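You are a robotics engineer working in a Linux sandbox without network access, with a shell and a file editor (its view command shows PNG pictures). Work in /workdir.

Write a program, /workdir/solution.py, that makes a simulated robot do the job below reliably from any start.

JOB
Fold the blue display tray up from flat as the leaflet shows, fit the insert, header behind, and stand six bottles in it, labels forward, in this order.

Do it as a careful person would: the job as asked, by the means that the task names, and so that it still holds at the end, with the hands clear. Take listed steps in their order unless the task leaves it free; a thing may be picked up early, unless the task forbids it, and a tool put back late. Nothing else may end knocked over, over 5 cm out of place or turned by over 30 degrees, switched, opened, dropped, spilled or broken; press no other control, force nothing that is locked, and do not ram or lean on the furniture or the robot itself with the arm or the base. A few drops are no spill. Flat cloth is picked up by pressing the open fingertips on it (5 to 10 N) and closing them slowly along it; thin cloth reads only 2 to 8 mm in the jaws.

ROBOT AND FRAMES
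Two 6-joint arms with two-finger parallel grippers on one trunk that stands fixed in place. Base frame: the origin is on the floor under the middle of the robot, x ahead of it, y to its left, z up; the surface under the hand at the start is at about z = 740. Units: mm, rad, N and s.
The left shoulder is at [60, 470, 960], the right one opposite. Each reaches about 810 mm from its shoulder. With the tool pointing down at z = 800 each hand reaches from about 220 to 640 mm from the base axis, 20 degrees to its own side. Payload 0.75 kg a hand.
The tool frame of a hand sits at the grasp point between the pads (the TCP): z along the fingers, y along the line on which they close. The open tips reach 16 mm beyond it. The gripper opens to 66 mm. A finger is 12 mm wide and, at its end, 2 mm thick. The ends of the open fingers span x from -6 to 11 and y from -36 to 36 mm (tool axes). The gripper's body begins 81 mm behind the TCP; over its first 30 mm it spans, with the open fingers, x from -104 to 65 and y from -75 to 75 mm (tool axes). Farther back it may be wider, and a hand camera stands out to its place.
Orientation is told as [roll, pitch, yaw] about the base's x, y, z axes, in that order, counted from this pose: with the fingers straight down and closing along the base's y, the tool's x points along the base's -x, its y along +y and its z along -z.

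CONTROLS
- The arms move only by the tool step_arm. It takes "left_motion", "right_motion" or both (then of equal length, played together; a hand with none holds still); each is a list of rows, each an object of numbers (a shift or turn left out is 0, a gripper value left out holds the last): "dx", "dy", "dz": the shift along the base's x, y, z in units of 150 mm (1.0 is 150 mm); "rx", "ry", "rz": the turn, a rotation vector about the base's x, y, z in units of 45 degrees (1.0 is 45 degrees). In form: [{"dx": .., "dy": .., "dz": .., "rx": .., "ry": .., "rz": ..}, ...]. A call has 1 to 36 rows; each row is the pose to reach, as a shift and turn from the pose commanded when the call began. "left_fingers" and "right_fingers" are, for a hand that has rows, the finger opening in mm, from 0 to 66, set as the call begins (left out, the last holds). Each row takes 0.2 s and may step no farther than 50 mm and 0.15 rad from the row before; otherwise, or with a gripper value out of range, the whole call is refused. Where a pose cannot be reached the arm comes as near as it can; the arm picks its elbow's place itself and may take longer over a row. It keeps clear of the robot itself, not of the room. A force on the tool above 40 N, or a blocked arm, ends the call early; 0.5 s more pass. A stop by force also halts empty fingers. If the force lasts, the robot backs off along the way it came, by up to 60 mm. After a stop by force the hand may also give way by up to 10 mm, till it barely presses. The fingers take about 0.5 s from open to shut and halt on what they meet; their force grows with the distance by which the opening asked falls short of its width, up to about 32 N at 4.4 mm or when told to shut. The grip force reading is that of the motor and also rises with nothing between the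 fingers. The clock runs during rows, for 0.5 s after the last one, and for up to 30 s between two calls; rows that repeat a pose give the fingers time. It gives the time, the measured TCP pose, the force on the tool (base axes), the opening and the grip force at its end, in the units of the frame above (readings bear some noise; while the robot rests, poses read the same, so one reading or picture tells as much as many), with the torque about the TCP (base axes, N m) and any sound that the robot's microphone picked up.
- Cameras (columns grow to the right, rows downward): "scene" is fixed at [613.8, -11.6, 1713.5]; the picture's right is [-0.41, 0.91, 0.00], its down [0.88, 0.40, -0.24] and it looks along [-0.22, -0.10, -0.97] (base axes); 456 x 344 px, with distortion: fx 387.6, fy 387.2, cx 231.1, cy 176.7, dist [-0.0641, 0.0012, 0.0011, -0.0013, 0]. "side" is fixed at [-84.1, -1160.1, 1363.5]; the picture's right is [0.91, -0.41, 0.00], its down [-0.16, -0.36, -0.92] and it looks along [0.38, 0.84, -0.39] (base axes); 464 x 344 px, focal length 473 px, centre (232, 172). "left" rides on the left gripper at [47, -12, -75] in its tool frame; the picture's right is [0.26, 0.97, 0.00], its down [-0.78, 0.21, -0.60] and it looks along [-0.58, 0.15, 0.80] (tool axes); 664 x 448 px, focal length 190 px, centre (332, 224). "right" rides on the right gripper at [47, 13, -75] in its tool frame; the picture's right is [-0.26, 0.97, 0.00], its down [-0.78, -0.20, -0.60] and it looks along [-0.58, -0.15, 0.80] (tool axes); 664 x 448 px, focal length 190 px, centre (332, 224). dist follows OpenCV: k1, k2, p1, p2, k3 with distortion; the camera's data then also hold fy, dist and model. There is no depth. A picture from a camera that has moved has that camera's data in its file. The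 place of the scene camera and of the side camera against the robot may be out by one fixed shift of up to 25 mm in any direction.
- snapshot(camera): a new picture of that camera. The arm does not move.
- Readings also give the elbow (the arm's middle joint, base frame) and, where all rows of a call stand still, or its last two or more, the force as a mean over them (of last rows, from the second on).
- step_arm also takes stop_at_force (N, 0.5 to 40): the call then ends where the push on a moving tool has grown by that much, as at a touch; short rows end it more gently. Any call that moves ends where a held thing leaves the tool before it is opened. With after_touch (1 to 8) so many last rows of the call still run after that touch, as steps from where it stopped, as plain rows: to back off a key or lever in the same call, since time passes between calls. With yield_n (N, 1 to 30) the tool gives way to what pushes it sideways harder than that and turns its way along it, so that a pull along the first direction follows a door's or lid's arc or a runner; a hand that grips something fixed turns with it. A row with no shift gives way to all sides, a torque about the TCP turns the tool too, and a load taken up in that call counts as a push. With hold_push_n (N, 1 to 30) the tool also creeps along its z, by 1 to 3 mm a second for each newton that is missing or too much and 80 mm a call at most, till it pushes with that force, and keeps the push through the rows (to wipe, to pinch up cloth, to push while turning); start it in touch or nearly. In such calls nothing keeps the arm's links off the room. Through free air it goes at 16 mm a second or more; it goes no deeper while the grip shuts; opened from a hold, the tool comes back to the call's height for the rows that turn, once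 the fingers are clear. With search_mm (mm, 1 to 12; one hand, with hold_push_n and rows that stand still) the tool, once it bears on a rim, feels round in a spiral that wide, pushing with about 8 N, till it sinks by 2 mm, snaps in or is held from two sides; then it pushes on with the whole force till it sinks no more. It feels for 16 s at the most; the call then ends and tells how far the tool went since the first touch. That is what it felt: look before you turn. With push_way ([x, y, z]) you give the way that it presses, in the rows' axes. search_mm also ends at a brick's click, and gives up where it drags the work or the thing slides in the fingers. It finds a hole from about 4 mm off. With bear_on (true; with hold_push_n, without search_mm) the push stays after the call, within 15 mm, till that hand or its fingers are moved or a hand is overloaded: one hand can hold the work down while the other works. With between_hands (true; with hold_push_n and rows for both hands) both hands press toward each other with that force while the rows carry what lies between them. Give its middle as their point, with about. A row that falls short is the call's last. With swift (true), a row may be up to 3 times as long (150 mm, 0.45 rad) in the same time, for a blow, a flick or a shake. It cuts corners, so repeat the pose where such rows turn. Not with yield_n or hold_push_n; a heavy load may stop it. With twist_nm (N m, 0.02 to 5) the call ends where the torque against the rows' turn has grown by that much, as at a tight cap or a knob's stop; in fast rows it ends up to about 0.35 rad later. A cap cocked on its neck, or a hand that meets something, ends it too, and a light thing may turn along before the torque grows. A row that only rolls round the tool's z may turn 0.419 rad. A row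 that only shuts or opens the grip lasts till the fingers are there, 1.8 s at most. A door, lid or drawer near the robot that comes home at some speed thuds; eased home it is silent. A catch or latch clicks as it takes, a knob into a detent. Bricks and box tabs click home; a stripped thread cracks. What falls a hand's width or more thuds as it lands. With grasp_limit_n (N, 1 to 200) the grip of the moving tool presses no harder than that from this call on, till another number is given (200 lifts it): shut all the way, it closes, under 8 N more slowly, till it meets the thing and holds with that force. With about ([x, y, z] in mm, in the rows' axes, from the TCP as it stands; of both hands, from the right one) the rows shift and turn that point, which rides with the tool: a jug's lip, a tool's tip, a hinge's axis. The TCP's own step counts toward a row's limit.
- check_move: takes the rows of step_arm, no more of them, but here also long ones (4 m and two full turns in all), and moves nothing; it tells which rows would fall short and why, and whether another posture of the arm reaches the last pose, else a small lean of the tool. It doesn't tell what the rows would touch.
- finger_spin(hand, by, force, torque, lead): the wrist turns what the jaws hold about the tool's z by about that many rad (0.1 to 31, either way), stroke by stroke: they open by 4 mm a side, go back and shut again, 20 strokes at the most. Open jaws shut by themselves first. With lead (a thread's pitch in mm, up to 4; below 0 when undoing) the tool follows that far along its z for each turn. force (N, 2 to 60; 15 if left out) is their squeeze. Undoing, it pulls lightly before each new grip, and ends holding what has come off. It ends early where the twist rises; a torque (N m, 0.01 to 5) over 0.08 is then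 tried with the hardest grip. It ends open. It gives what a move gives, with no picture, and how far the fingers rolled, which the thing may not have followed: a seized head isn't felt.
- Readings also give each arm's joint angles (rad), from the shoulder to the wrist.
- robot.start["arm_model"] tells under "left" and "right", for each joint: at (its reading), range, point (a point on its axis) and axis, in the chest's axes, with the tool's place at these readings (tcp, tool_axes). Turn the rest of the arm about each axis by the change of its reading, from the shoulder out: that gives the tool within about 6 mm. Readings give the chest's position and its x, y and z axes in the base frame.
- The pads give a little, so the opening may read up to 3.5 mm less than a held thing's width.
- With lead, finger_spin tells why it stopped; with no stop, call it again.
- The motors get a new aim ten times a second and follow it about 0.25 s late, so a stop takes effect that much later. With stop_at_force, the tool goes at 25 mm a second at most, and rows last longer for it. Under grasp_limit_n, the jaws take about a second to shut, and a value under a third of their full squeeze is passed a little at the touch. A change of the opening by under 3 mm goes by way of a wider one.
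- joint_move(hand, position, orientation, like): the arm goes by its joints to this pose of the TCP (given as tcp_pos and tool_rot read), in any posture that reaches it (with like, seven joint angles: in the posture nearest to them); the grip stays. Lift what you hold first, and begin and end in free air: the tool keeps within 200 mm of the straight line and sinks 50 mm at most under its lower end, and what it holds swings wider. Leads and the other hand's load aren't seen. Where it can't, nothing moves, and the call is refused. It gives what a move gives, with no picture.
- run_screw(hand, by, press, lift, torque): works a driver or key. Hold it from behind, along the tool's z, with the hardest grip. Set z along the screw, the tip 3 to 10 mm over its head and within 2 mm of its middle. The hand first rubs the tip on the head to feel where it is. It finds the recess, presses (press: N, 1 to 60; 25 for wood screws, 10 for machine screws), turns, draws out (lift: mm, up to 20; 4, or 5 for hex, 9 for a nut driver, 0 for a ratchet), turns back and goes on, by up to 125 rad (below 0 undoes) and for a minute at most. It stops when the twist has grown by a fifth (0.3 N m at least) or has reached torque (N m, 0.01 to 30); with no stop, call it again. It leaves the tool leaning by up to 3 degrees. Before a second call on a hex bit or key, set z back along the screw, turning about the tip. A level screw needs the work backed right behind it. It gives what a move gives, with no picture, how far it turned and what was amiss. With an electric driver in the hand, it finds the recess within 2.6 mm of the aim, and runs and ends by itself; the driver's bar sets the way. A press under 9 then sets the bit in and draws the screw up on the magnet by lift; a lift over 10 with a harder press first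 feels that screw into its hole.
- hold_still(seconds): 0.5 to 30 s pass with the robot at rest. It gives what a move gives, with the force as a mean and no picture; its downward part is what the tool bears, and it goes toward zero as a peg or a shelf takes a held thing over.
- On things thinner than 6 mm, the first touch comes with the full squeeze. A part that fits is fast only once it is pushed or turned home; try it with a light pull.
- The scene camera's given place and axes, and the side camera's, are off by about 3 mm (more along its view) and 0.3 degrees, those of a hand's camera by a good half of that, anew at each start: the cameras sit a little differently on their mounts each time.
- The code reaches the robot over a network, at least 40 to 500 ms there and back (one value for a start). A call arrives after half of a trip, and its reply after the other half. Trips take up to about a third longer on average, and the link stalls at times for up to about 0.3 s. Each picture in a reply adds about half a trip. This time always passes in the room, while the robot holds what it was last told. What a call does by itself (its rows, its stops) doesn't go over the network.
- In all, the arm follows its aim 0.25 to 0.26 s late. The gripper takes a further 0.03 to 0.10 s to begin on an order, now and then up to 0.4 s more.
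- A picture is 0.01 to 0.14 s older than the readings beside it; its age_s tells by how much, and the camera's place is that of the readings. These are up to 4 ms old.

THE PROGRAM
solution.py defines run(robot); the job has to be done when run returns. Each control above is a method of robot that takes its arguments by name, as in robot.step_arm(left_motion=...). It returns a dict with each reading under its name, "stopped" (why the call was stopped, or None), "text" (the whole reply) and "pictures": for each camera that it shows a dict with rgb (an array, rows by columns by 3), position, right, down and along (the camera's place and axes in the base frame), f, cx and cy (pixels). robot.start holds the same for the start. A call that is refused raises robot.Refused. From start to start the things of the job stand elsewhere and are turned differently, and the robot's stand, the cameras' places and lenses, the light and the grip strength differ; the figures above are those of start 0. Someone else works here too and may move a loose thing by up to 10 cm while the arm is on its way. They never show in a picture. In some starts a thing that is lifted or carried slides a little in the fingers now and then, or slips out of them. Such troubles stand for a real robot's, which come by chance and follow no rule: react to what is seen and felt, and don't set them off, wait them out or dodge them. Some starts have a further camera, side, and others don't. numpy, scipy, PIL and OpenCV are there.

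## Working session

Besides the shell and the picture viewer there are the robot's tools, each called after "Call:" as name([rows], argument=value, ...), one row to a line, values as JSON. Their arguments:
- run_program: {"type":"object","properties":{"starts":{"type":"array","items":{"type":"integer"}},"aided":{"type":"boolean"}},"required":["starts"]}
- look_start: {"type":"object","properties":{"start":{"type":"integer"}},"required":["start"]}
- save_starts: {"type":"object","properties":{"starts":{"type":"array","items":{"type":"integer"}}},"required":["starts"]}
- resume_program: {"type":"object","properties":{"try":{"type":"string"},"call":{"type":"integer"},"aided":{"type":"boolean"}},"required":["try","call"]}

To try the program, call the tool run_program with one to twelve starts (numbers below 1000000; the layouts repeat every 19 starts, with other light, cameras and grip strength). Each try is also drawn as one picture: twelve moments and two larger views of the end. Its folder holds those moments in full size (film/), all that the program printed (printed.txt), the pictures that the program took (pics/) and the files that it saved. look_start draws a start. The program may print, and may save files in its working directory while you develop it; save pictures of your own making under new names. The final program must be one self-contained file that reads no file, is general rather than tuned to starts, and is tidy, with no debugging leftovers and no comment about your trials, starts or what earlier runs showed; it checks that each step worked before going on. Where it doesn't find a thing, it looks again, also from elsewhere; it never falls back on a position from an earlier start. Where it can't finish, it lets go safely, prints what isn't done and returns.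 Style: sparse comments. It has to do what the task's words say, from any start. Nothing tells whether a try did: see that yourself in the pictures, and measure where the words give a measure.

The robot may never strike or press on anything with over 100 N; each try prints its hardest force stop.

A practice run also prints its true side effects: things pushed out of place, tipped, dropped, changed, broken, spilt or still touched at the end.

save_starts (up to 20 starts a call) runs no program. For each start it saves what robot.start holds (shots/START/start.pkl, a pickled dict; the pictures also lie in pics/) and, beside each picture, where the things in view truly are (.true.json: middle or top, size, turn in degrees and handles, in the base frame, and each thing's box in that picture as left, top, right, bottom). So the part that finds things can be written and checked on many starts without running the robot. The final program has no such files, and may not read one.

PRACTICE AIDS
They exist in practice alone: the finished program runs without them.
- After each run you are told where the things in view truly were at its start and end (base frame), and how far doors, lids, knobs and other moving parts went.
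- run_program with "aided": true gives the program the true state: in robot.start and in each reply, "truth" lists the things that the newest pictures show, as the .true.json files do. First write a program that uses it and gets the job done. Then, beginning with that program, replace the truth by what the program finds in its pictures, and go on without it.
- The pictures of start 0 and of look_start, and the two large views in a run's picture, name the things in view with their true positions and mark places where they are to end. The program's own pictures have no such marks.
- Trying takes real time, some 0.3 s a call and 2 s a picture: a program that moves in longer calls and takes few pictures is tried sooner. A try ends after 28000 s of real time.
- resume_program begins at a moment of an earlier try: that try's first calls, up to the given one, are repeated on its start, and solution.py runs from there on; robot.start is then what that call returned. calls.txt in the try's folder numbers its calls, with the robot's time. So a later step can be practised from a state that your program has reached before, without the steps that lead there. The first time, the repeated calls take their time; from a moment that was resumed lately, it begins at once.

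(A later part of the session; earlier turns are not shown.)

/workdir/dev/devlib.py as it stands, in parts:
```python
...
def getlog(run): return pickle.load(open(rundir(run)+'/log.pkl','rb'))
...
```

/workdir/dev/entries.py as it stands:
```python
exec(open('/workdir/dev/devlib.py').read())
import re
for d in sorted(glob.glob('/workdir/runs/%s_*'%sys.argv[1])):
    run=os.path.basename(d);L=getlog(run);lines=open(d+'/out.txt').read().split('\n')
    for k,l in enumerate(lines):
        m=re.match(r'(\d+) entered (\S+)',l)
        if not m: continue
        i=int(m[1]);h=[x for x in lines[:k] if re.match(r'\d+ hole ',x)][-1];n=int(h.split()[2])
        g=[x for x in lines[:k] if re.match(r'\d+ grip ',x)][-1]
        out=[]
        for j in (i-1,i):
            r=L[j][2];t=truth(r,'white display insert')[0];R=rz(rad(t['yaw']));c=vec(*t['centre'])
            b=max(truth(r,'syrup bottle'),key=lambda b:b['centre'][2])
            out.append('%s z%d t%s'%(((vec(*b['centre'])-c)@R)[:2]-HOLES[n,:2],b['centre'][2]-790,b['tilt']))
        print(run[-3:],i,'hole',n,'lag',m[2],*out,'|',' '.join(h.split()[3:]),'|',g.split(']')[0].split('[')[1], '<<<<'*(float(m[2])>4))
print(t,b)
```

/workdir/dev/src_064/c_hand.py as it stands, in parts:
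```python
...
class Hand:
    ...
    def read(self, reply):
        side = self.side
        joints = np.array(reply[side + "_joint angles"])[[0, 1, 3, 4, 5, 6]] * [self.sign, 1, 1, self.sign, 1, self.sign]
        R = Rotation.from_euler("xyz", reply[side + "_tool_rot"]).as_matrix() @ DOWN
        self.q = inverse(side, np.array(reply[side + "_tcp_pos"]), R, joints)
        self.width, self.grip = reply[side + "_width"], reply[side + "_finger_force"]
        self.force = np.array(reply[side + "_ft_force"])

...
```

```bash
cd /workdir && sed -n '/    def raise_wall/,/    def fold_ears/p' src/f_fold.py; ls runs/071_start415/ runs/071_start415/film
```

```text
    def raise_wall(self, s):
        name = SIDES[s]
        for _ in range(14):
            self.see(self.rig.right, {name: (0, 110)}, y=-30 * s)
            angle = np.degrees(self.tray[name])
            if 78 < angle < 94:
                return
            if not self.settled(WALL_STATIONS[s], 25):
                continue
            if angle < 8:
                self.pinch_up(s, angle < 5)
            else:
                (self.push_wall if angle < 50 else self.take_wall)(s)
                self.bend_wall(s)
        raise Failed(f"the {name} wall does not stand")

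    def holding(self, hand, up=0.0):
        """The pose in which a hand holds the front wall."""
        place, head = frame(self.held), np.pi * (hand.sign > 0)
        lean = place.R @ rx(np.pi / 2 - self.held["front"])
        R = lean @ tool(head, 0.6, head)
        return place.at(42 * hand.sign, -WALL, 0.8) + lean[:, 2] * (26 + up) - R @ TIP, R

    def hold(self, hand, station):
        """Takes the tray by its front wall and slides it to a station."""
        rig = self.rig
        self.see(hand, {name: (70, 100) for name in SIDES.values()})
        if not self.settled(station, 160):
            raise Failed("the tray had moved")
        self.held = dict(self.tray)
        rig.travel(hand, *self.holding(hand, 55), 70, fingers=30, grasp_limit_n=200)
        rig.move(hand, self.holding(hand), learn=True)
        rig.move(hand, self.holding(hand), fingers=0, grasp_limit_n=20, rest=4)
        rig.move(hand, self.holding(hand), fingers=0, grasp_limit_n=200, rest=0)
        log("hold", hand.width)
        self.draw_to(hand, station)

    def draw_to(self, hand, station):
        for state in (self.held, self.tray):
            state.update(x=station[0], y=station[1], yaw=SQUARE, front=rad(88))
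        hand.bear()
        self.rig.move(hand, self.holding(hand), step=12, turn=0.05)
        self.press(hand, 5)

    def press(self, hand, force):
        hand.bear((0, 0, -force), TIP)
        self.rig.move(hand, self.holding(hand), rest=0)

    def let_go(self, hand):
        hand.bear()
        self.rig.move(hand, self.holding(hand, 1), rest=0)
        self.rig.move(hand, self.holding(hand, 1), fingers=24, grasp_limit_n=200, rest=0)
        self.rig.move(hand, self.holding(hand, 60), above(self.holding(hand, 60), 50))
        self.held = None

    def bend_ear(self, hand, s):
        """Pinches the ear from above and turns it about its crease."""
        rig, place, e = self.rig, frame(self.tray), hand.sign
        name = f"{ENDS[e]} {SIDES[s]} ear"
        lean = place.R @ rx(s * (min(self.tray[SIDES[s]], rad(87)) - np.pi / 2))

        def at(angle, up=0):
            spin = -e * s * angle
            R = lean @ tool(spin + np.pi * (e * s > 0))
            return place.at(EAR * e, WALL * s, 0.8) + lean @ (rz(spin) @ vec(36 * e, 0, 0) + UP * (24 + up)) - R @ TIP, R

        start, goal = self.tray[name], np.pi / 2 + OVERBEND
        rig.travel(hand, *at(start, 50), 70, fingers=30, grasp_limit_n=200)
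        rig.move(hand, at(start), learn=True)
        rig.move(hand, at(start), fingers=0, grasp_limit_n=20, rest=4)
        rig.move(hand, *map(at, np.linspace(start, goal, 12)[1:]))
        rig.robot.hold_still(seconds=8)
        log("ear", hand.width, np.degrees(logm(hand.pose()[1] @ hand.aim()[1].T)), hand.point() - hand.aim()[0] - hand.aim()[1] @ TIP)
        rig.move(hand, *map(at, np.linspace(goal, rad(85), 6)[1:]))
        rig.move(hand, at(rad(85)), at(rad(85), 50), fingers=24, grasp_limit_n=200)
        self.tray[name] = rad(85)

    def fold_ears(self, hand):
runs/071_start415/:
calls.txt
film
film.png
pics
printed.txt
solution.py

runs/071_start415/film:
00_0s.png
01_34s.png
02_87s.png
03_125s.png
04_168s.png
05_272s.png
06_384s.png
07_598s.png
08_713s.png
09_841s.png
10_1046s.png
11_1098s.png
```

```bash
cd /workdir && sed -n '/    def pinch_up/,/    def raise_wall/p' src/f_fold.py; awk '{print $3}' runs/071_start415/calls.txt | sort | uniq -c; grep -n hold_still runs/071_start415/calls.txt | head -3; ls runs/071_start415/pics | grep png | tr '\n' ' ' | cut -c1-1200
```

```text
    def pinch_up(self, s, flat):
        """Starts a wall's fold: one finger stands behind the crease, the other pinches the edge and rolls up.

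        A quite flat wall is first raised a little by the other hand, so that its edge meets the pad."""
        rig, behind = self.rig, 15
        span = behind + WALL_HEIGHT

        def at(a, roll, width, z=1.8):
            return a.pose(1, -behind, z + 2.4 * max(np.sin(roll), 0), roll, width)

        def land(a, roll, force, finger):
            p, R = at(a, roll, 66)
            rig.travel(a.hand, p - R[:, 2] * 70, R, 60, fingers=66, grasp_limit_n=200)
            rig.move(a.hand, at(a, roll, 66, 15), learn=True)
            rig.place(a.hand, *at(a, roll, 66, 5))
            rig.move(a.hand, at(a, roll, 66), rest=0)
            a.hand.bear((0, 0, -force), a.corner(finger, 66))
            rig.move(a.hand, at(a, roll, 66), rest=0)

        def catch(a):
            land(a, -0.036, 5, -1)
            rig.move(a.hand, at(a, -0.036, span), fingers=span - 7, grasp_limit_n=9, rest=4)
            width = max(a.hand.width, span - 3)
            a.hand.bear((0, 0, -15), a.corner(1, width))
            rig.move(a.hand, at(a, -0.026, width), fingers=span - 10)
            rig.move(a.hand, at(a, 0.04, width), turn=0.04, rest=0)
            log("caught", a.tip(-1), a.hand.width)

        hand, lifter = rig.right, self.at_wall(rig.right, s, 72, 0.25)
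        helpers = [self.at_wall(rig.left, s, 76, pitch) for pitch in (0.35, 0.45, 0.55, 0.65)]
        helper = max(helpers, key=lambda a: min(rig.left.room(at(a, 0, 66), at(a, 0, 66, 15)), 0.03))
        land(lifter, 0, 19, 1)
        if flat:
            catch(helper)
        rig.move(hand, at(lifter, 0, span), fingers=span - 10, grasp_limit_n=10, rest=4)
        log("pinched", lifter.tip(-1), hand.width)
        if flat:
            self.ease(helper.hand, 40)
        width = hand.width

        def rolled(r):
            return at(lifter, r, width - span + behind * np.cos(r) + np.sqrt(WALL_HEIGHT ** 2 - (behind * np.sin(r)) ** 2))

        top = max((0.62, 0.55, 0.48, 0.41), key=lambda r: min(hand.room(rolled(r)), 0))
        rig.move(hand, *map(rolled, np.linspace(0.1, top, 6)), fingers=width - 16, rest=5)
        log("rolled", top, lifter.tip(-1), hand.width)
        rig.move(hand, *map(rolled, np.linspace(top, 0.3, 4)[1:]), fingers=min(hand.width + 2, 66), rest=0)
        self.ease(hand, 50)
        if flat:
            rig.move(rig.left, (frame(self.tray).at(-210, 0, 140), rig.left.aim()[1]))

    def at_wall(self, hand, s, x, pitch):
        place = frame(self.tray)
        return Across(hand, place.at(x * hand.sign, WALL * s, 0), place.R[:, 1] * s,
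                      expm(place.R[:, 1] * pitch * hand.sign) @ tool(place.yaw + np.pi))

    def wall_grip(self, s, roll):
        """The pose in which the right hand holds a wall that leans inward by roll."""
        return self.at_wall(self.rig.right, s, 75, 0.2).pose(0, -34 * np.sin(roll), 0.8 + 34 * np.cos(roll), roll, 0)

    def push_wall(self, s):
        """Pins the floor, pushes the wall up with one finger under its edge, and grips it."""
        rig, hand, angle = self.rig, self.rig.right, self.tray[SIDES[s]]
        a = self.at_wall(hand, s, 75, 0.2)

        def under(angle, roll, out=0):
            u, z = WALL_HEIGHT * np.cos(angle), 0.8 + WALL_HEIGHT * np.sin(angle)
            below = min(13, z - 2)
            return a.pose(-1, u + below * np.tan(roll) + out, z - below, roll, 26)

        roll = max((-0.45, -0.35, -0.25), key=lambda r: min(hand.room(above(under(angle, r, 11), 45)), 0.03))
        self.pin(rig.left, 35, 12)
        rig.travel(hand, *above(under(angle, roll, 11), 45), 45, fingers=26, grasp_limit_n=200)
        rig.move(hand, above(under(angle, roll, 11), 6), learn=True)
        rig.place(hand, *under(angle, roll, 11))
        rig.move(hand, *[under(t, roll, -2) for t in np.linspace(angle, np.pi / 2 + roll, 7)], step=6)
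        log("pushed", roll, a.tip(-1), brief(rig.robot.last)[-50:])
        rig.move(hand, self.wall_grip(s, roll), fingers=0, grasp_limit_n=20, rest=5)
        self.lift_off(rig.left)

    def take_wall(self, s):
        rig, hand = self.rig, self.rig.right
        p, R = self.wall_grip(s, max(self.tray[SIDES[s]] - np.pi / 2, -0.45))
        rig.travel(hand, p - R[:, 2] * 45, R, 60, fingers=40, grasp_limit_n=200)
        rig.move(hand, (p, R))
        rig.move(hand, (p, R), fingers=0, grasp_limit_n=25, rest=4)

    def bend_wall(self, s):
        """Bends the gripped wall well past upright, since it springs back, and slides the tray on."""
        rig, hand = self.rig, self.rig.right
        rig.move(hand, self.wall_grip(s, 0), turn=0.09, grasp_limit_n=200, fingers=0, rest=0)
        self.move_to(BEND_STATION)
        rig.move(hand, self.wall_grip(s, 0), step=12, turn=0.05, rest=0)
        rig.move(hand, *[self.wall_grip(s, r) for r in np.linspace(0, OVERBEND, 6)[1:]], turn=0.09)
        rig.robot.hold_still(seconds=10)
        log("bent", hand.width, brief(rig.robot.last)[-50:])
        rig.move(hand, *[self.wall_grip(s, r) for r in np.linspace(OVERBEND, 0, 4)[1:]])
        self.tray[SIDES[s]] = rad(85)
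        self.move_to(WALL_STATIONS[-1])
        rig.move(hand, self.wall_grip(s, 0), step=12, turn=0.05)
        rig.move(hand, self.wall_grip(s, 0), fingers=40, rest=0)
        rig.move(hand, above(self.wall_grip(s, 0), 50))

    def move_to(self, station):
        self.tray.update(x=station[0], y=station[1], yaw=SQUARE)

    def raise_wall(self, s):
    516 s
212:212 430.1 s hold_still
358:358 712.9 s hold_still
380:380 775.4 s hold_still
000_left.png 000_right.png 000_scene.png 000_side.png 004_scene.png 007_right.png 009_right.png 012_right.png 017_left.png 019_left.png 022_left.png 026_scene.png 028_left.png 031_left.png 033_left.png 041_left.png 048_left.png 050_left.png 058_left.png 066_left.png 068_left.png 078_left.png 085_left.png 088_left.png 095_left.png 102_left.png 105_scene.png 107_scene.png 109_right.png 111_right.png 119_right.png 125_right.png 147_right.png 159_right.png 163_right.png 165_right.png 168_right.png 171_left.png 174_left.png 176_left.png 179_right.png 204_right.png 230_right.png 256_right.png 258_right.png 283_right.png 308_right.png 332_right.png 344_right.png 368_right.png 387_right.png 411_right.png 414_left.png 423_right.png 440_right.png 446_right.png 455_left.png 472_left.png 476_left.png 504_left.png 507_left.png 515_right.png 543_right.png 546_left.png 549_left.png 552_right.png 554_scene.png 556_scene.png 558_right.png 560_right.png 562_right.png 568_right.png 570_right.png 
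```

```bash
cd /workdir && ./sol ""
```

```text
(no output)
```

Call:
run_program(starts=[414,415,412,420,421,423], aided=true)

```text
start 414: the program ran to its end; ended at 1027 s after 566 calls; force stops 0; side effects: none; picture: runs/072_start414/film.png
truly, at the start (base frame, mm): blue display tray middle [452.0, -167.0, 741.0], turned -81.0 degrees; white display insert middle [442.0, -568.0, 802.0], turned -62.0 degrees; syrup bottle middle [297.0, -21.0, 788.0], turned -52.0 degrees; syrup bottle middle [320.0, 59.0, 788.0], turned -122.0 degrees; syrup bottle middle [443.0, 51.0, 788.0], turned -88.0 degrees; syrup bottle middle [456.0, 192.0, 788.0], turned 18.0 degrees; syrup bottle middle [408.0, 118.0, 788.0], turned -137.0 degrees; syrup bottle middle [620.0, 109.0, 788.0], turned -168.0 degrees; blue display tray front wall middle [371.0, -180.0, 741.0], turned to -0.0 degrees (shut 90.0, open 0.0); blue display tray left front ear middle [354.0, -68.0, 741.0], turned to -0.0 degrees (shut 90.0, open 0.0); blue display tray left inner wall middle [425.0, -3.0, 741.0], turned to -0.0 degrees (shut 90.0, open 0.0); blue display tray left outer wall middle [433.0, -54.0, 741.0], turned to 0.0 degrees (shut 90.0, open 0.0); blue display tray right front ear middle [391.0, -292.0, 741.0], turned to 0.0 degrees (shut 90.0, open 0.0); blue display tray left wall top middle [429.0, -29.0, 741.0], turned to -0.0 degrees (shut 90.0, open 0.0); blue display tray right outer wall middle [470.0, -280.0, 741.0], turned to 0.0 degrees (shut 90.0, open 0.0); blue display tray back wall middle [533.0, -153.0, 741.0], turned to -0.0 degrees (shut 90.0, open 0.0)
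truly, at the end (base frame, mm): blue display tray middle [352.0, 33.0, 741.0], turned -90.0 degrees; white display insert middle [353.0, 34.0, 804.0], turned -91.0 degrees; syrup bottle middle [372.0, 87.0, 790.0], turned -89.0 degrees; syrup bottle middle [323.0, -20.0, 790.0], turned -89.0 degrees; syrup bottle middle [325.0, 35.0, 790.0], turned -91.0 degrees; syrup bottle middle [372.0, 33.0, 790.0], turned -91.0 degrees; syrup bottle middle [372.0, -22.0, 790.0], turned -92.0 degrees; syrup bottle middle [324.0, 89.0, 790.0], turned -89.0 degrees; grey closure tray middle [455.0, 890.0, 746.0], turned -90.0 degrees
truly, parts that move: blue display tray front wall turns from 90 (shut) to 0 (open) degrees: -0 at the start, -0 to 144.5 on the way, 88.2 at the end; blue display tray left front ear turns from 90 (shut) to 0 (open) degrees: -0 at the start, -7.3 to 145.4 on the way, 89.5 at the end; blue display tray left inner wall turns from 90 (shut) to 0 (open) degrees: -0 at the start, -0.1 to 105.4 on the way, 91.4 at the end; blue display tray left outer wall turns from 90 (shut) to 0 (open) degrees: 0 at the start, -0.1 to 90.6 on the way, 89.4 at the end; blue display tray right front ear turns from 90 (shut) to 0 (open) degrees: 0 at the start, -7.4 to 144.9 on the way, 89.5 at the end; blue display tray left wall top turns from 90 (shut) to 0 (open) degrees: -0 at the start, -0.1 to 104.2 on the way, 88.4 at the end; blue display tray right outer wall turns from 90 (shut) to 0 (open) degrees: 0 at the start, 0 to 90.6 on the way, 89.4 at the end; blue display tray back wall turns from 90 (shut) to 0 (open) degrees: -0 at the start, -0 to 145.4 on the way, 86.2 at the end

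start 415: the program ran to its end; ended at 1216 s after 579 calls; force stops 0; side effects: none; picture: runs/072_start415/film.png
truly, at the start (base frame, mm): blue display tray middle [386.0, -89.0, 741.0], turned -63.0 degrees; white display insert middle [519.0, -393.0, 802.0], turned 1.0 degrees; syrup bottle middle [334.0, 193.0, 788.0], turned -135.0 degrees; syrup bottle middle [281.0, 299.0, 788.0], turned 177.0 degrees; syrup bottle middle [402.0, 214.0, 788.0], turned -86.0 degrees; syrup bottle middle [400.0, 314.0, 788.0], turned 137.0 degrees; syrup bottle middle [514.0, 204.0, 788.0], turned -142.0 degrees; syrup bottle middle [507.0, 274.0, 788.0], turned -151.0 degrees; blue display tray left inner wall middle [311.0, 59.0, 741.0], turned to -0.0 degrees (shut 90.0, open 0.0); blue display tray left back ear middle [407.0, 49.0, 741.0], turned to 0.0 degrees (shut 90.0, open 0.0); blue display tray left wall top middle [323.0, 36.0, 741.0], turned to -0.0 degrees (shut 90.0, open 0.0); blue display tray left front ear middle [263.0, -23.0, 741.0], turned to -0.0 degrees (shut 90.0, open 0.0); blue display tray front wall middle [312.0, -126.0, 741.0], turned to -0.0 degrees (shut 90.0, open 0.0); blue display tray left outer wall middle [334.0, 13.0, 741.0], turned to 0.0 degrees (shut 90.0, open 0.0); blue display tray back wall middle [459.0, -52.0, 741.0], turned to -0.0 degrees (shut 90.0, open 0.0); blue display tray right front ear middle [365.0, -227.0, 741.0], turned to 0.0 degrees (shut 90.0, open 0.0)
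truly, at the end (base frame, mm): blue display tray middle [348.0, 40.0, 741.0], turned -89.0 degrees; white display insert middle [348.0, 40.0, 804.0], turned -90.0 degrees; syrup bottle middle [320.0, 39.0, 790.0], turned -89.0 degrees; syrup bottle middle [367.0, -14.0, 790.0], turned -90.0 degrees; syrup bottle middle [368.0, 95.0, 790.0], turned -86.0 degrees; syrup bottle middle [319.0, -13.0, 790.0], turned -86.0 degrees; syrup bottle middle [319.0, 94.0, 790.0], turned -88.0 degrees; syrup bottle middle [367.0, 40.0, 790.0], turned -91.0 degrees
truly, parts that move: blue display tray left inner wall turns from 90 (shut) to 0 (open) degrees: -0 at the start, -0 to 107.5 on the way, 91.3 at the end; blue display tray left back ear turns from 90 (shut) to 0 (open) degrees: 0 at the start, -9.4 to 145.4 on the way, 89.5 at the end; blue display tray left wall top turns from 90 (shut) to 0 (open) degrees: -0 at the start, -0.1 to 104.3 on the way, 88.5 at the end; blue display tray left front ear turns from 90 (shut) to 0 (open) degrees: -0 at the start, -7.1 to 145.9 on the way, 89.5 at the end; blue display tray front wall turns from 90 (shut) to 0 (open) degrees: -0 at the start, -0 to 144.4 on the way, 88.3 at the end; blue display tray left outer wall turns from 90 (shut) to 0 (open) degrees: 0 at the start, -0.3 to 90.6 on the way, 89.4 at the end; blue display tray back wall turns from 90 (shut) to 0 (open) degrees: -0 at the start, -0 to 145.6 on the way, 86.2 at the end; blue display tray right front ear turns from 90 (shut) to 0 (open) degrees: 0 at the start, -7.2 to 145 on the way, 89.5 at the end

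start 412: the program ran to its end; ended at 1372 s after 706 calls; force stops 0; side effects: none; picture: runs/072_start412/film.png
truly, at the start (base frame, mm): blue display tray middle [417.0, -132.0, 741.0], turned 124.0 degrees; white display insert middle [397.0, -450.0, 802.0], turned 60.0 degrees; syrup bottle middle [381.0, 111.0, 788.0], turned -40.0 degrees; syrup bottle middle [379.0, 272.0, 788.0], turned -171.0 degrees; syrup bottle middle [519.0, 83.0, 788.0], turned -57.0 degrees; syrup bottle middle [310.0, 175.0, 788.0], turned 131.0 degrees; syrup bottle middle [523.0, 191.0, 788.0], turned -95.0 degrees; syrup bottle middle [404.0, 191.0, 788.0], turned -156.0 degrees; blue display tray back wall middle [349.0, -178.0, 741.0], turned to -0.0 degrees (shut 90.0, open 0.0); blue display tray right back ear middle [287.0, -82.0, 741.0], turned to -0.0 degrees (shut 90.0, open 0.0); blue display tray right outer wall middle [354.0, -37.0, 741.0], turned to 0.0 degrees (shut 90.0, open 0.0); blue display tray right inner wall middle [325.0, 6.0, 741.0], turned to -0.0 degrees (shut 90.0, open 0.0); blue display tray right wall top middle [339.0, -15.0, 741.0], turned to -0.0 degrees (shut 90.0, open 0.0); blue display tray left back ear middle [414.0, -271.0, 741.0], turned to 0.0 degrees (shut 90.0, open 0.0); blue display tray right front ear middle [421.0, 7.0, 741.0], turned to -0.0 degrees (shut 90.0, open 0.0); blue display tray left outer wall middle [481.0, -227.0, 741.0], turned to 0.0 degrees (shut 90.0, open 0.0)
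truly, at the end (base frame, mm): blue display tray middle [353.0, 33.0, 741.0], turned -90.0 degrees; white display insert middle [355.0, 33.0, 804.0], turned -90.0 degrees; syrup bottle middle [375.0, 88.0, 790.0], turned -86.0 degrees; syrup bottle middle [375.0, -20.0, 790.0], turned -89.0 degrees; syrup bottle middle [327.0, 86.0, 790.0], turned -92.0 degrees; syrup bottle middle [326.0, -20.0, 790.0], turned -91.0 degrees; syrup bottle middle [327.0, 34.0, 790.0], turned -90.0 degrees; syrup bottle middle [375.0, 32.0, 790.0], turned -89.0 degrees
truly, parts that move: blue display tray back wall turns from 90 (shut) to 0 (open) degrees: -0 at the start, -0 to 143.7 on the way, 88.3 at the end; blue display tray right back ear turns from 90 (shut) to 0 (open) degrees: -0 at the start, -6.4 to 145.3 on the way, 89.5 at the end; blue display tray right outer wall turns from 90 (shut) to 0 (open) degrees: 0 at the start, 0 to 90.6 on the way, 89.4 at the end; blue display tray right inner wall turns from 90 (shut) to 0 (open) degrees: -0 at the start, -0 to 107.7 on the way, 91.3 at the end; blue display tray right wall top turns from 90 (shut) to 0 (open) degrees: -0 at the start, -0.1 to 104.5 on the way, 88.3 at the end; blue display tray left back ear turns from 90 (shut) to 0 (open) degrees: 0 at the start, -6.4 to 146.1 on the way, 89.5 at the end; blue display tray right front ear turns from 90 (shut) to 0 (open) degrees: -0 at the start, -9.4 to 147.2 on the way, 89.5 at the end; blue display tray left outer wall turns from 90 (shut) to 0 (open) degrees: 0 at the start, 0 to 90.6 on the way, 89.4 at the end

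start 420: the program ran to its end; ended at 1248 s after 553 calls; force stops 0; side effects: none; picture: runs/072_start420/film.png
truly, at the start (base frame, mm): blue display tray middle [374.0, -244.0, 741.0], turned -88.0 degrees; white display insert middle [387.0, -652.0, 802.0], turned 35.0 degrees; syrup bottle middle [293.0, -35.0, 788.0], turned -30.0 degrees; syrup bottle middle [276.0, 55.0, 788.0], turned -134.0 degrees; syrup bottle middle [383.0, 18.0, 788.0], turned -87.0 degrees; syrup bottle middle [382.0, 131.0, 788.0], turned -2.0 degrees; syrup bottle middle [479.0, 1.0, 788.0], turned -113.0 degrees; syrup bottle middle [587.0, 28.0, 788.0], turned -153.0 degrees; blue display tray right outer wall middle [378.0, -359.0, 741.0], turned to 0.0 degrees (shut 90.0, open 0.0); blue display tray right back ear middle [459.0, -355.0, 741.0], turned to 0.0 degrees (shut 90.0, open 0.0); blue display tray right wall top middle [379.0, -385.0, 741.0], turned to -0.0 degrees (shut 90.0, open 0.0); blue display tray back wall middle [456.0, -241.0, 741.0], turned to -0.0 degrees (shut 90.0, open 0.0); blue display tray right inner wall middle [380.0, -410.0, 741.0], turned to -0.0 degrees (shut 90.0, open 0.0); blue display tray right front ear middle [298.0, -361.0, 741.0], turned to 0.0 degrees (shut 90.0, open 0.0); blue display tray front wall middle [292.0, -247.0, 741.0], turned to -0.0 degrees (shut 90.0, open 0.0); blue display tray left outer wall middle [370.0, -130.0, 741.0], turned to 0.0 degrees (shut 90.0, open 0.0)
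truly, at the end (base frame, mm): blue display tray middle [350.0, 39.0, 741.0], turned -89.0 degrees; white display insert middle [348.0, 39.0, 804.0], turned -89.0 degrees; syrup bottle middle [319.0, 93.0, 790.0], turned -90.0 degrees; syrup bottle middle [321.0, -17.0, 790.0], turned -89.0 degrees; syrup bottle middle [367.0, 39.0, 790.0], turned -89.0 degrees; syrup bottle middle [368.0, -15.0, 790.0], turned -88.0 degrees; syrup bottle middle [319.0, 39.0, 790.0], turned -88.0 degrees; syrup bottle middle [366.0, 93.0, 790.0], turned -87.0 degrees; grey closure tray middle [405.0, 840.0, 746.0], turned -90.0 degrees
truly, parts that move: blue display tray right outer wall turns from 90 (shut) to 0 (open) degrees: 0 at the start, 0 to 90.6 on the way, 89.4 at the end; blue display tray right back ear turns from 90 (shut) to 0 (open) degrees: 0 at the start, -10.1 to 145.9 on the way, 89.5 at the end; blue display tray right wall top turns from 90 (shut) to 0 (open) degrees: -0 at the start, -0 to 104.2 on the way, 88.3 at the end; blue display tray back wall turns from 90 (shut) to 0 (open) degrees: -0 at the start, -0 to 146 on the way, 86.4 at the end; blue display tray right inner wall turns from 90 (shut) to 0 (open) degrees: -0 at the start, -0 to 109.3 on the way, 92.1 at the end; blue display tray right front ear turns from 90 (shut) to 0 (open) degrees: 0 at the start, -6.3 to 145.7 on the way, 89.5 at the end; blue display tray front wall turns from 90 (shut) to 0 (open) degrees: -0 at the start, -0 to 143.2 on the way, 87.6 at the end; blue display tray left outer wall turns from 90 (shut) to 0 (open) degrees: 0 at the start, 0 to 90.6 on the way, 89.4 at the end

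start 421: the program ran to its end; ended at 1134 s after 580 calls; force stops 0; side effects: none; picture: runs/072_start421/film.png
truly, at the start (base frame, mm): blue display tray middle [487.0, -70.0, 741.0], turned -87.0 degrees; white display insert middle [516.0, -433.0, 802.0], turned 2.0 degrees; syrup bottle middle [324.0, 217.0, 788.0], turned -32.0 degrees; syrup bottle middle [388.0, 225.0, 788.0], turned -173.0 degrees; syrup bottle middle [580.0, 168.0, 788.0], turned -96.0 degrees; syrup bottle middle [357.0, 319.0, 788.0], turned 163.0 degrees; syrup bottle middle [515.0, 201.0, 788.0], turned -149.0 degrees; syrup bottle middle [532.0, 288.0, 788.0], turned 38.0 degrees; blue display tray front wall middle [405.0, -74.0, 741.0], turned to -0.0 degrees (shut 90.0, open 0.0); blue display tray left inner wall middle [479.0, 95.0, 741.0], turned to -0.0 degrees (shut 90.0, open 0.0); blue display tray left front ear middle [401.0, 40.0, 741.0], turned to -0.0 degrees (shut 90.0, open 0.0); blue display tray right front ear middle [411.0, -188.0, 741.0], turned to 0.0 degrees (shut 90.0, open 0.0); blue display tray left wall top middle [480.0, 70.0, 741.0], turned to -0.0 degrees (shut 90.0, open 0.0); blue display tray left outer wall middle [481.0, 44.0, 741.0], turned to 0.0 degrees (shut 90.0, open 0.0); blue display tray right outer wall middle [492.0, -185.0, 741.0], turned to 0.0 degrees (shut 90.0, open 0.0); blue display tray right wall top middle [493.0, -210.0, 741.0], turned to -0.0 degrees (shut 90.0, open 0.0)
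truly, at the end (base frame, mm): blue display tray middle [352.0, 35.0, 741.0], turned -90.0 degrees; white display insert middle [354.0, 36.0, 804.0], turned -90.0 degrees; syrup bottle middle [373.0, 36.0, 790.0], turned -88.0 degrees; syrup bottle middle [325.0, -17.0, 790.0], turned -89.0 degrees; syrup bottle middle [326.0, 90.0, 790.0], turned -89.0 degrees; syrup bottle middle [373.0, -17.0, 790.0], turned -91.0 degrees; syrup bottle middle [373.0, 90.0, 790.0], turned -88.0 degrees; syrup bottle middle [326.0, 36.0, 790.0], turned -88.0 degrees
truly, parts that move: blue display tray front wall turns from 90 (shut) to 0 (open) degrees: -0 at the start, -0 to 144.6 on the way, 88.2 at the end; blue display tray left inner wall turns from 90 (shut) to 0 (open) degrees: -0 at the start, -0 to 108.2 on the way, 89.6 at the end; blue display tray left front ear turns from 90 (shut) to 0 (open) degrees: -0 at the start, -7.4 to 145.3 on the way, 89.5 at the end; blue display tray right front ear turns from 90 (shut) to 0 (open) degrees: 0 at the start, -7.4 to 145.9 on the way, 89.5 at the end; blue display tray left wall top turns from 90 (shut) to 0 (open) degrees: -0 at the start, -0.1 to 103.8 on the way, 89.9 at the end; blue display tray left outer wall turns from 90 (shut) to 0 (open) degrees: 0 at the start, -0.4 to 90.6 on the way, 89.4 at the end; blue display tray right outer wall turns from 90 (shut) to 0 (open) degrees: 0 at the start, 0 to 90.6 on the way, 89.4 at the end; blue display tray right wall top turns from 90 (shut) to 0 (open) degrees: -0 at the start, -0.1 to 103.9 on the way, 88.1 at the end

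start 423: the program ran to its end; ended at 1323 s after 617 calls; force stops 0; side effects: none; picture: runs/072_start423/film.png
truly, at the start (base frame, mm): blue display tray middle [429.0, -68.0, 741.0], turned 117.0 degrees; white display insert middle [364.0, -347.0, 802.0], turned 59.0 degrees; syrup bottle middle [329.0, 148.0, 788.0], turned -84.0 degrees; syrup bottle middle [331.0, 258.0, 788.0], turned -9.0 degrees; syrup bottle middle [412.0, 170.0, 788.0], turned -115.0 degrees; syrup bottle middle [426.0, 268.0, 788.0], turned -26.0 degrees; syrup bottle middle [526.0, 172.0, 788.0], turned -162.0 degrees; syrup bottle middle [616.0, 200.0, 788.0], turned -29.0 degrees; blue display tray back wall middle [355.0, -104.0, 741.0], turned to -0.0 degrees (shut 90.0, open 0.0); blue display tray right inner wall middle [355.0, 81.0, 741.0], turned to -0.0 degrees (shut 90.0, open 0.0); blue display tray right back ear middle [306.0, -2.0, 741.0], turned to -0.0 degrees (shut 90.0, open 0.0); blue display tray right wall top middle [366.0, 58.0, 741.0], turned to -0.0 degrees (shut 90.0, open 0.0); blue display tray right outer wall middle [378.0, 35.0, 741.0], turned to 0.0 degrees (shut 90.0, open 0.0); blue display tray right front ear middle [450.0, 70.0, 741.0], turned to -0.0 degrees (shut 90.0, open 0.0); blue display tray left back ear middle [408.0, -206.0, 741.0], turned to 0.0 degrees (shut 90.0, open 0.0); blue display tray left outer wall middle [480.0, -170.0, 741.0], turned to 0.0 degrees (shut 90.0, open 0.0)
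truly, at the end (base frame, mm): blue display tray middle [359.0, 36.0, 741.0], turned -91.0 degrees; white display insert middle [360.0, 36.0, 804.0], turned -91.0 degrees; syrup bottle middle [379.0, 91.0, 790.0], turned -88.0 degrees; syrup bottle middle [329.0, -17.0, 790.0], turned -88.0 degrees; syrup bottle middle [379.0, -18.0, 790.0], turned -91.0 degrees; syrup bottle middle [379.0, 36.0, 790.0], turned -90.0 degrees; syrup bottle middle [331.0, 37.0, 790.0], turned -90.0 degrees; syrup bottle middle [331.0, 90.0, 790.0], turned -91.0 degrees
truly, parts that move: blue display tray back wall turns from 90 (shut) to 0 (open) degrees: -0 at the start, -0 to 144.6 on the way, 88.7 at the end; blue display tray right inner wall turns from 90 (shut) to 0 (open) degrees: -0 at the start, -0.1 to 108.3 on the way, 90.6 at the end; blue display tray right back ear turns from 90 (shut) to 0 (open) degrees: -0 at the start, -7.3 to 145 on the way, 89.5 at the end; blue display tray right wall top turns from 90 (shut) to 0 (open) degrees: -0 at the start, -0.1 to 103.7 on the way, 89 at the end; blue display tray right outer wall turns from 90 (shut) to 0 (open) degrees: 0 at the start, -0.1 to 90.6 on the way, 89.4 at the end; blue display tray right front ear turns from 90 (shut) to 0 (open) degrees: -0 at the start, -11.2 to 146.8 on the way, 89.5 at the end; blue display tray left back ear turns from 90 (shut) to 0 (open) degrees: 0 at the start, -7.4 to 145.3 on the way, 89.5 at the end; blue display tray left outer wall turns from 90 (shut) to 0 (open) degrees: 0 at the start, 0 to 90.6 on the way, 89.4 at the end
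```

```bash
cd /workdir && N=8 ./brief 072; python3 dev/entries.py 072 | grep '<<<<' | cut -c1-140; cat > dev/forces.py <<'E'
exec(open('/workdir/dev/devlib.py').read())
import re,collections
for d in sorted(glob.glob('/workdir/runs/%s_*'%sys.argv[1])):
    L=getlog(os.path.basename(d));lines=[l for l in open(d+'/out.txt').read().split('\n') if re.match(r'\d+ ',l)];top=[]
    for i,e in enumerate(L):
        if e and e[0]=='step_arm':
            sd='left' if 'left_motion' in e[1] else 'right';f=np.linalg.norm(e[2][sd+'_ft_force'])
            nxt=[l for l in lines if int(l.split()[0])>=i][:1]
            top.append((round(f),i,sd[0],nxt[0].split()[1] if nxt else ''))
    print(d[-3:],sorted(top)[::-1][:5])
E
python3 dev/forces.py 072
```

```text
== runs/072_start412 ## step 18 call 706 cpu 42
== runs/072_start414 ## step 18 call 566 cpu 36
   !! 383 stopped in row 2 (right hand): the held thing left the tool; the commanded pose  []
== runs/072_start415 ## step 18 call 579 cpu 36
== runs/072_start420 ## step 18 call 553 cpu 32
== runs/072_start421 ## step 18 call 580 cpu 35
== runs/072_start423 ## step 18 call 617 cpu 38
412 [(27, 351, 'l', 'caught'), (26, 500, 'l', 'squeezed'), (26, 236, 'r', 'see'), (26, 213, 'r', 'see'), (25, 281, 'r', 'pinched')]
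414 [(27, 236, 'l', 'caught'), (26, 195, 'r', 'see'), (23, 181, 'r', 'see'), (23, 167, 'r', 'caught'), (23, 122, 'r', 'slid')]
415 [(27, 225, 'l', 'caught'), (26, 183, 'r', 'see'), (25, 224, 'l', 'caught'), (24, 363, 'l', 'squeezed'), (24, 170, 'r', 'caught')]
420 [(25, 225, 'l', 'caught'), (24, 326, 'r', 'squeezed'), (24, 182, 'r', 'see'), (23, 224, 'l', 'caught'), (21, 364, 'l', 'squeezed')]
421 [(29, 190, 'r', 'see'), (26, 380, 'l', 'squeezed'), (24, 332, 'r', 'squeezed'), (21, 233, 'r', 'pinched'), (21, 232, 'l', 'caught')]
423 [(31, 209, 'r', 'see'), (27, 413, 'l', 'squeezed'), (27, 195, 'r', 'caught'), (25, 253, 'r', 'pinched'), (23, 276, 'r', 'pinched')]
```

```bash
cd /workdir && ./build && cp solution.py dev/solution_073.py && ls runs | sed 's/.*start//' | sort -n | uniq | awk '$1>=400' | tr '\n' ' '
```

```text
2148 lines
412 413 414 415 416 417 418 419 420 421 422 423 
```

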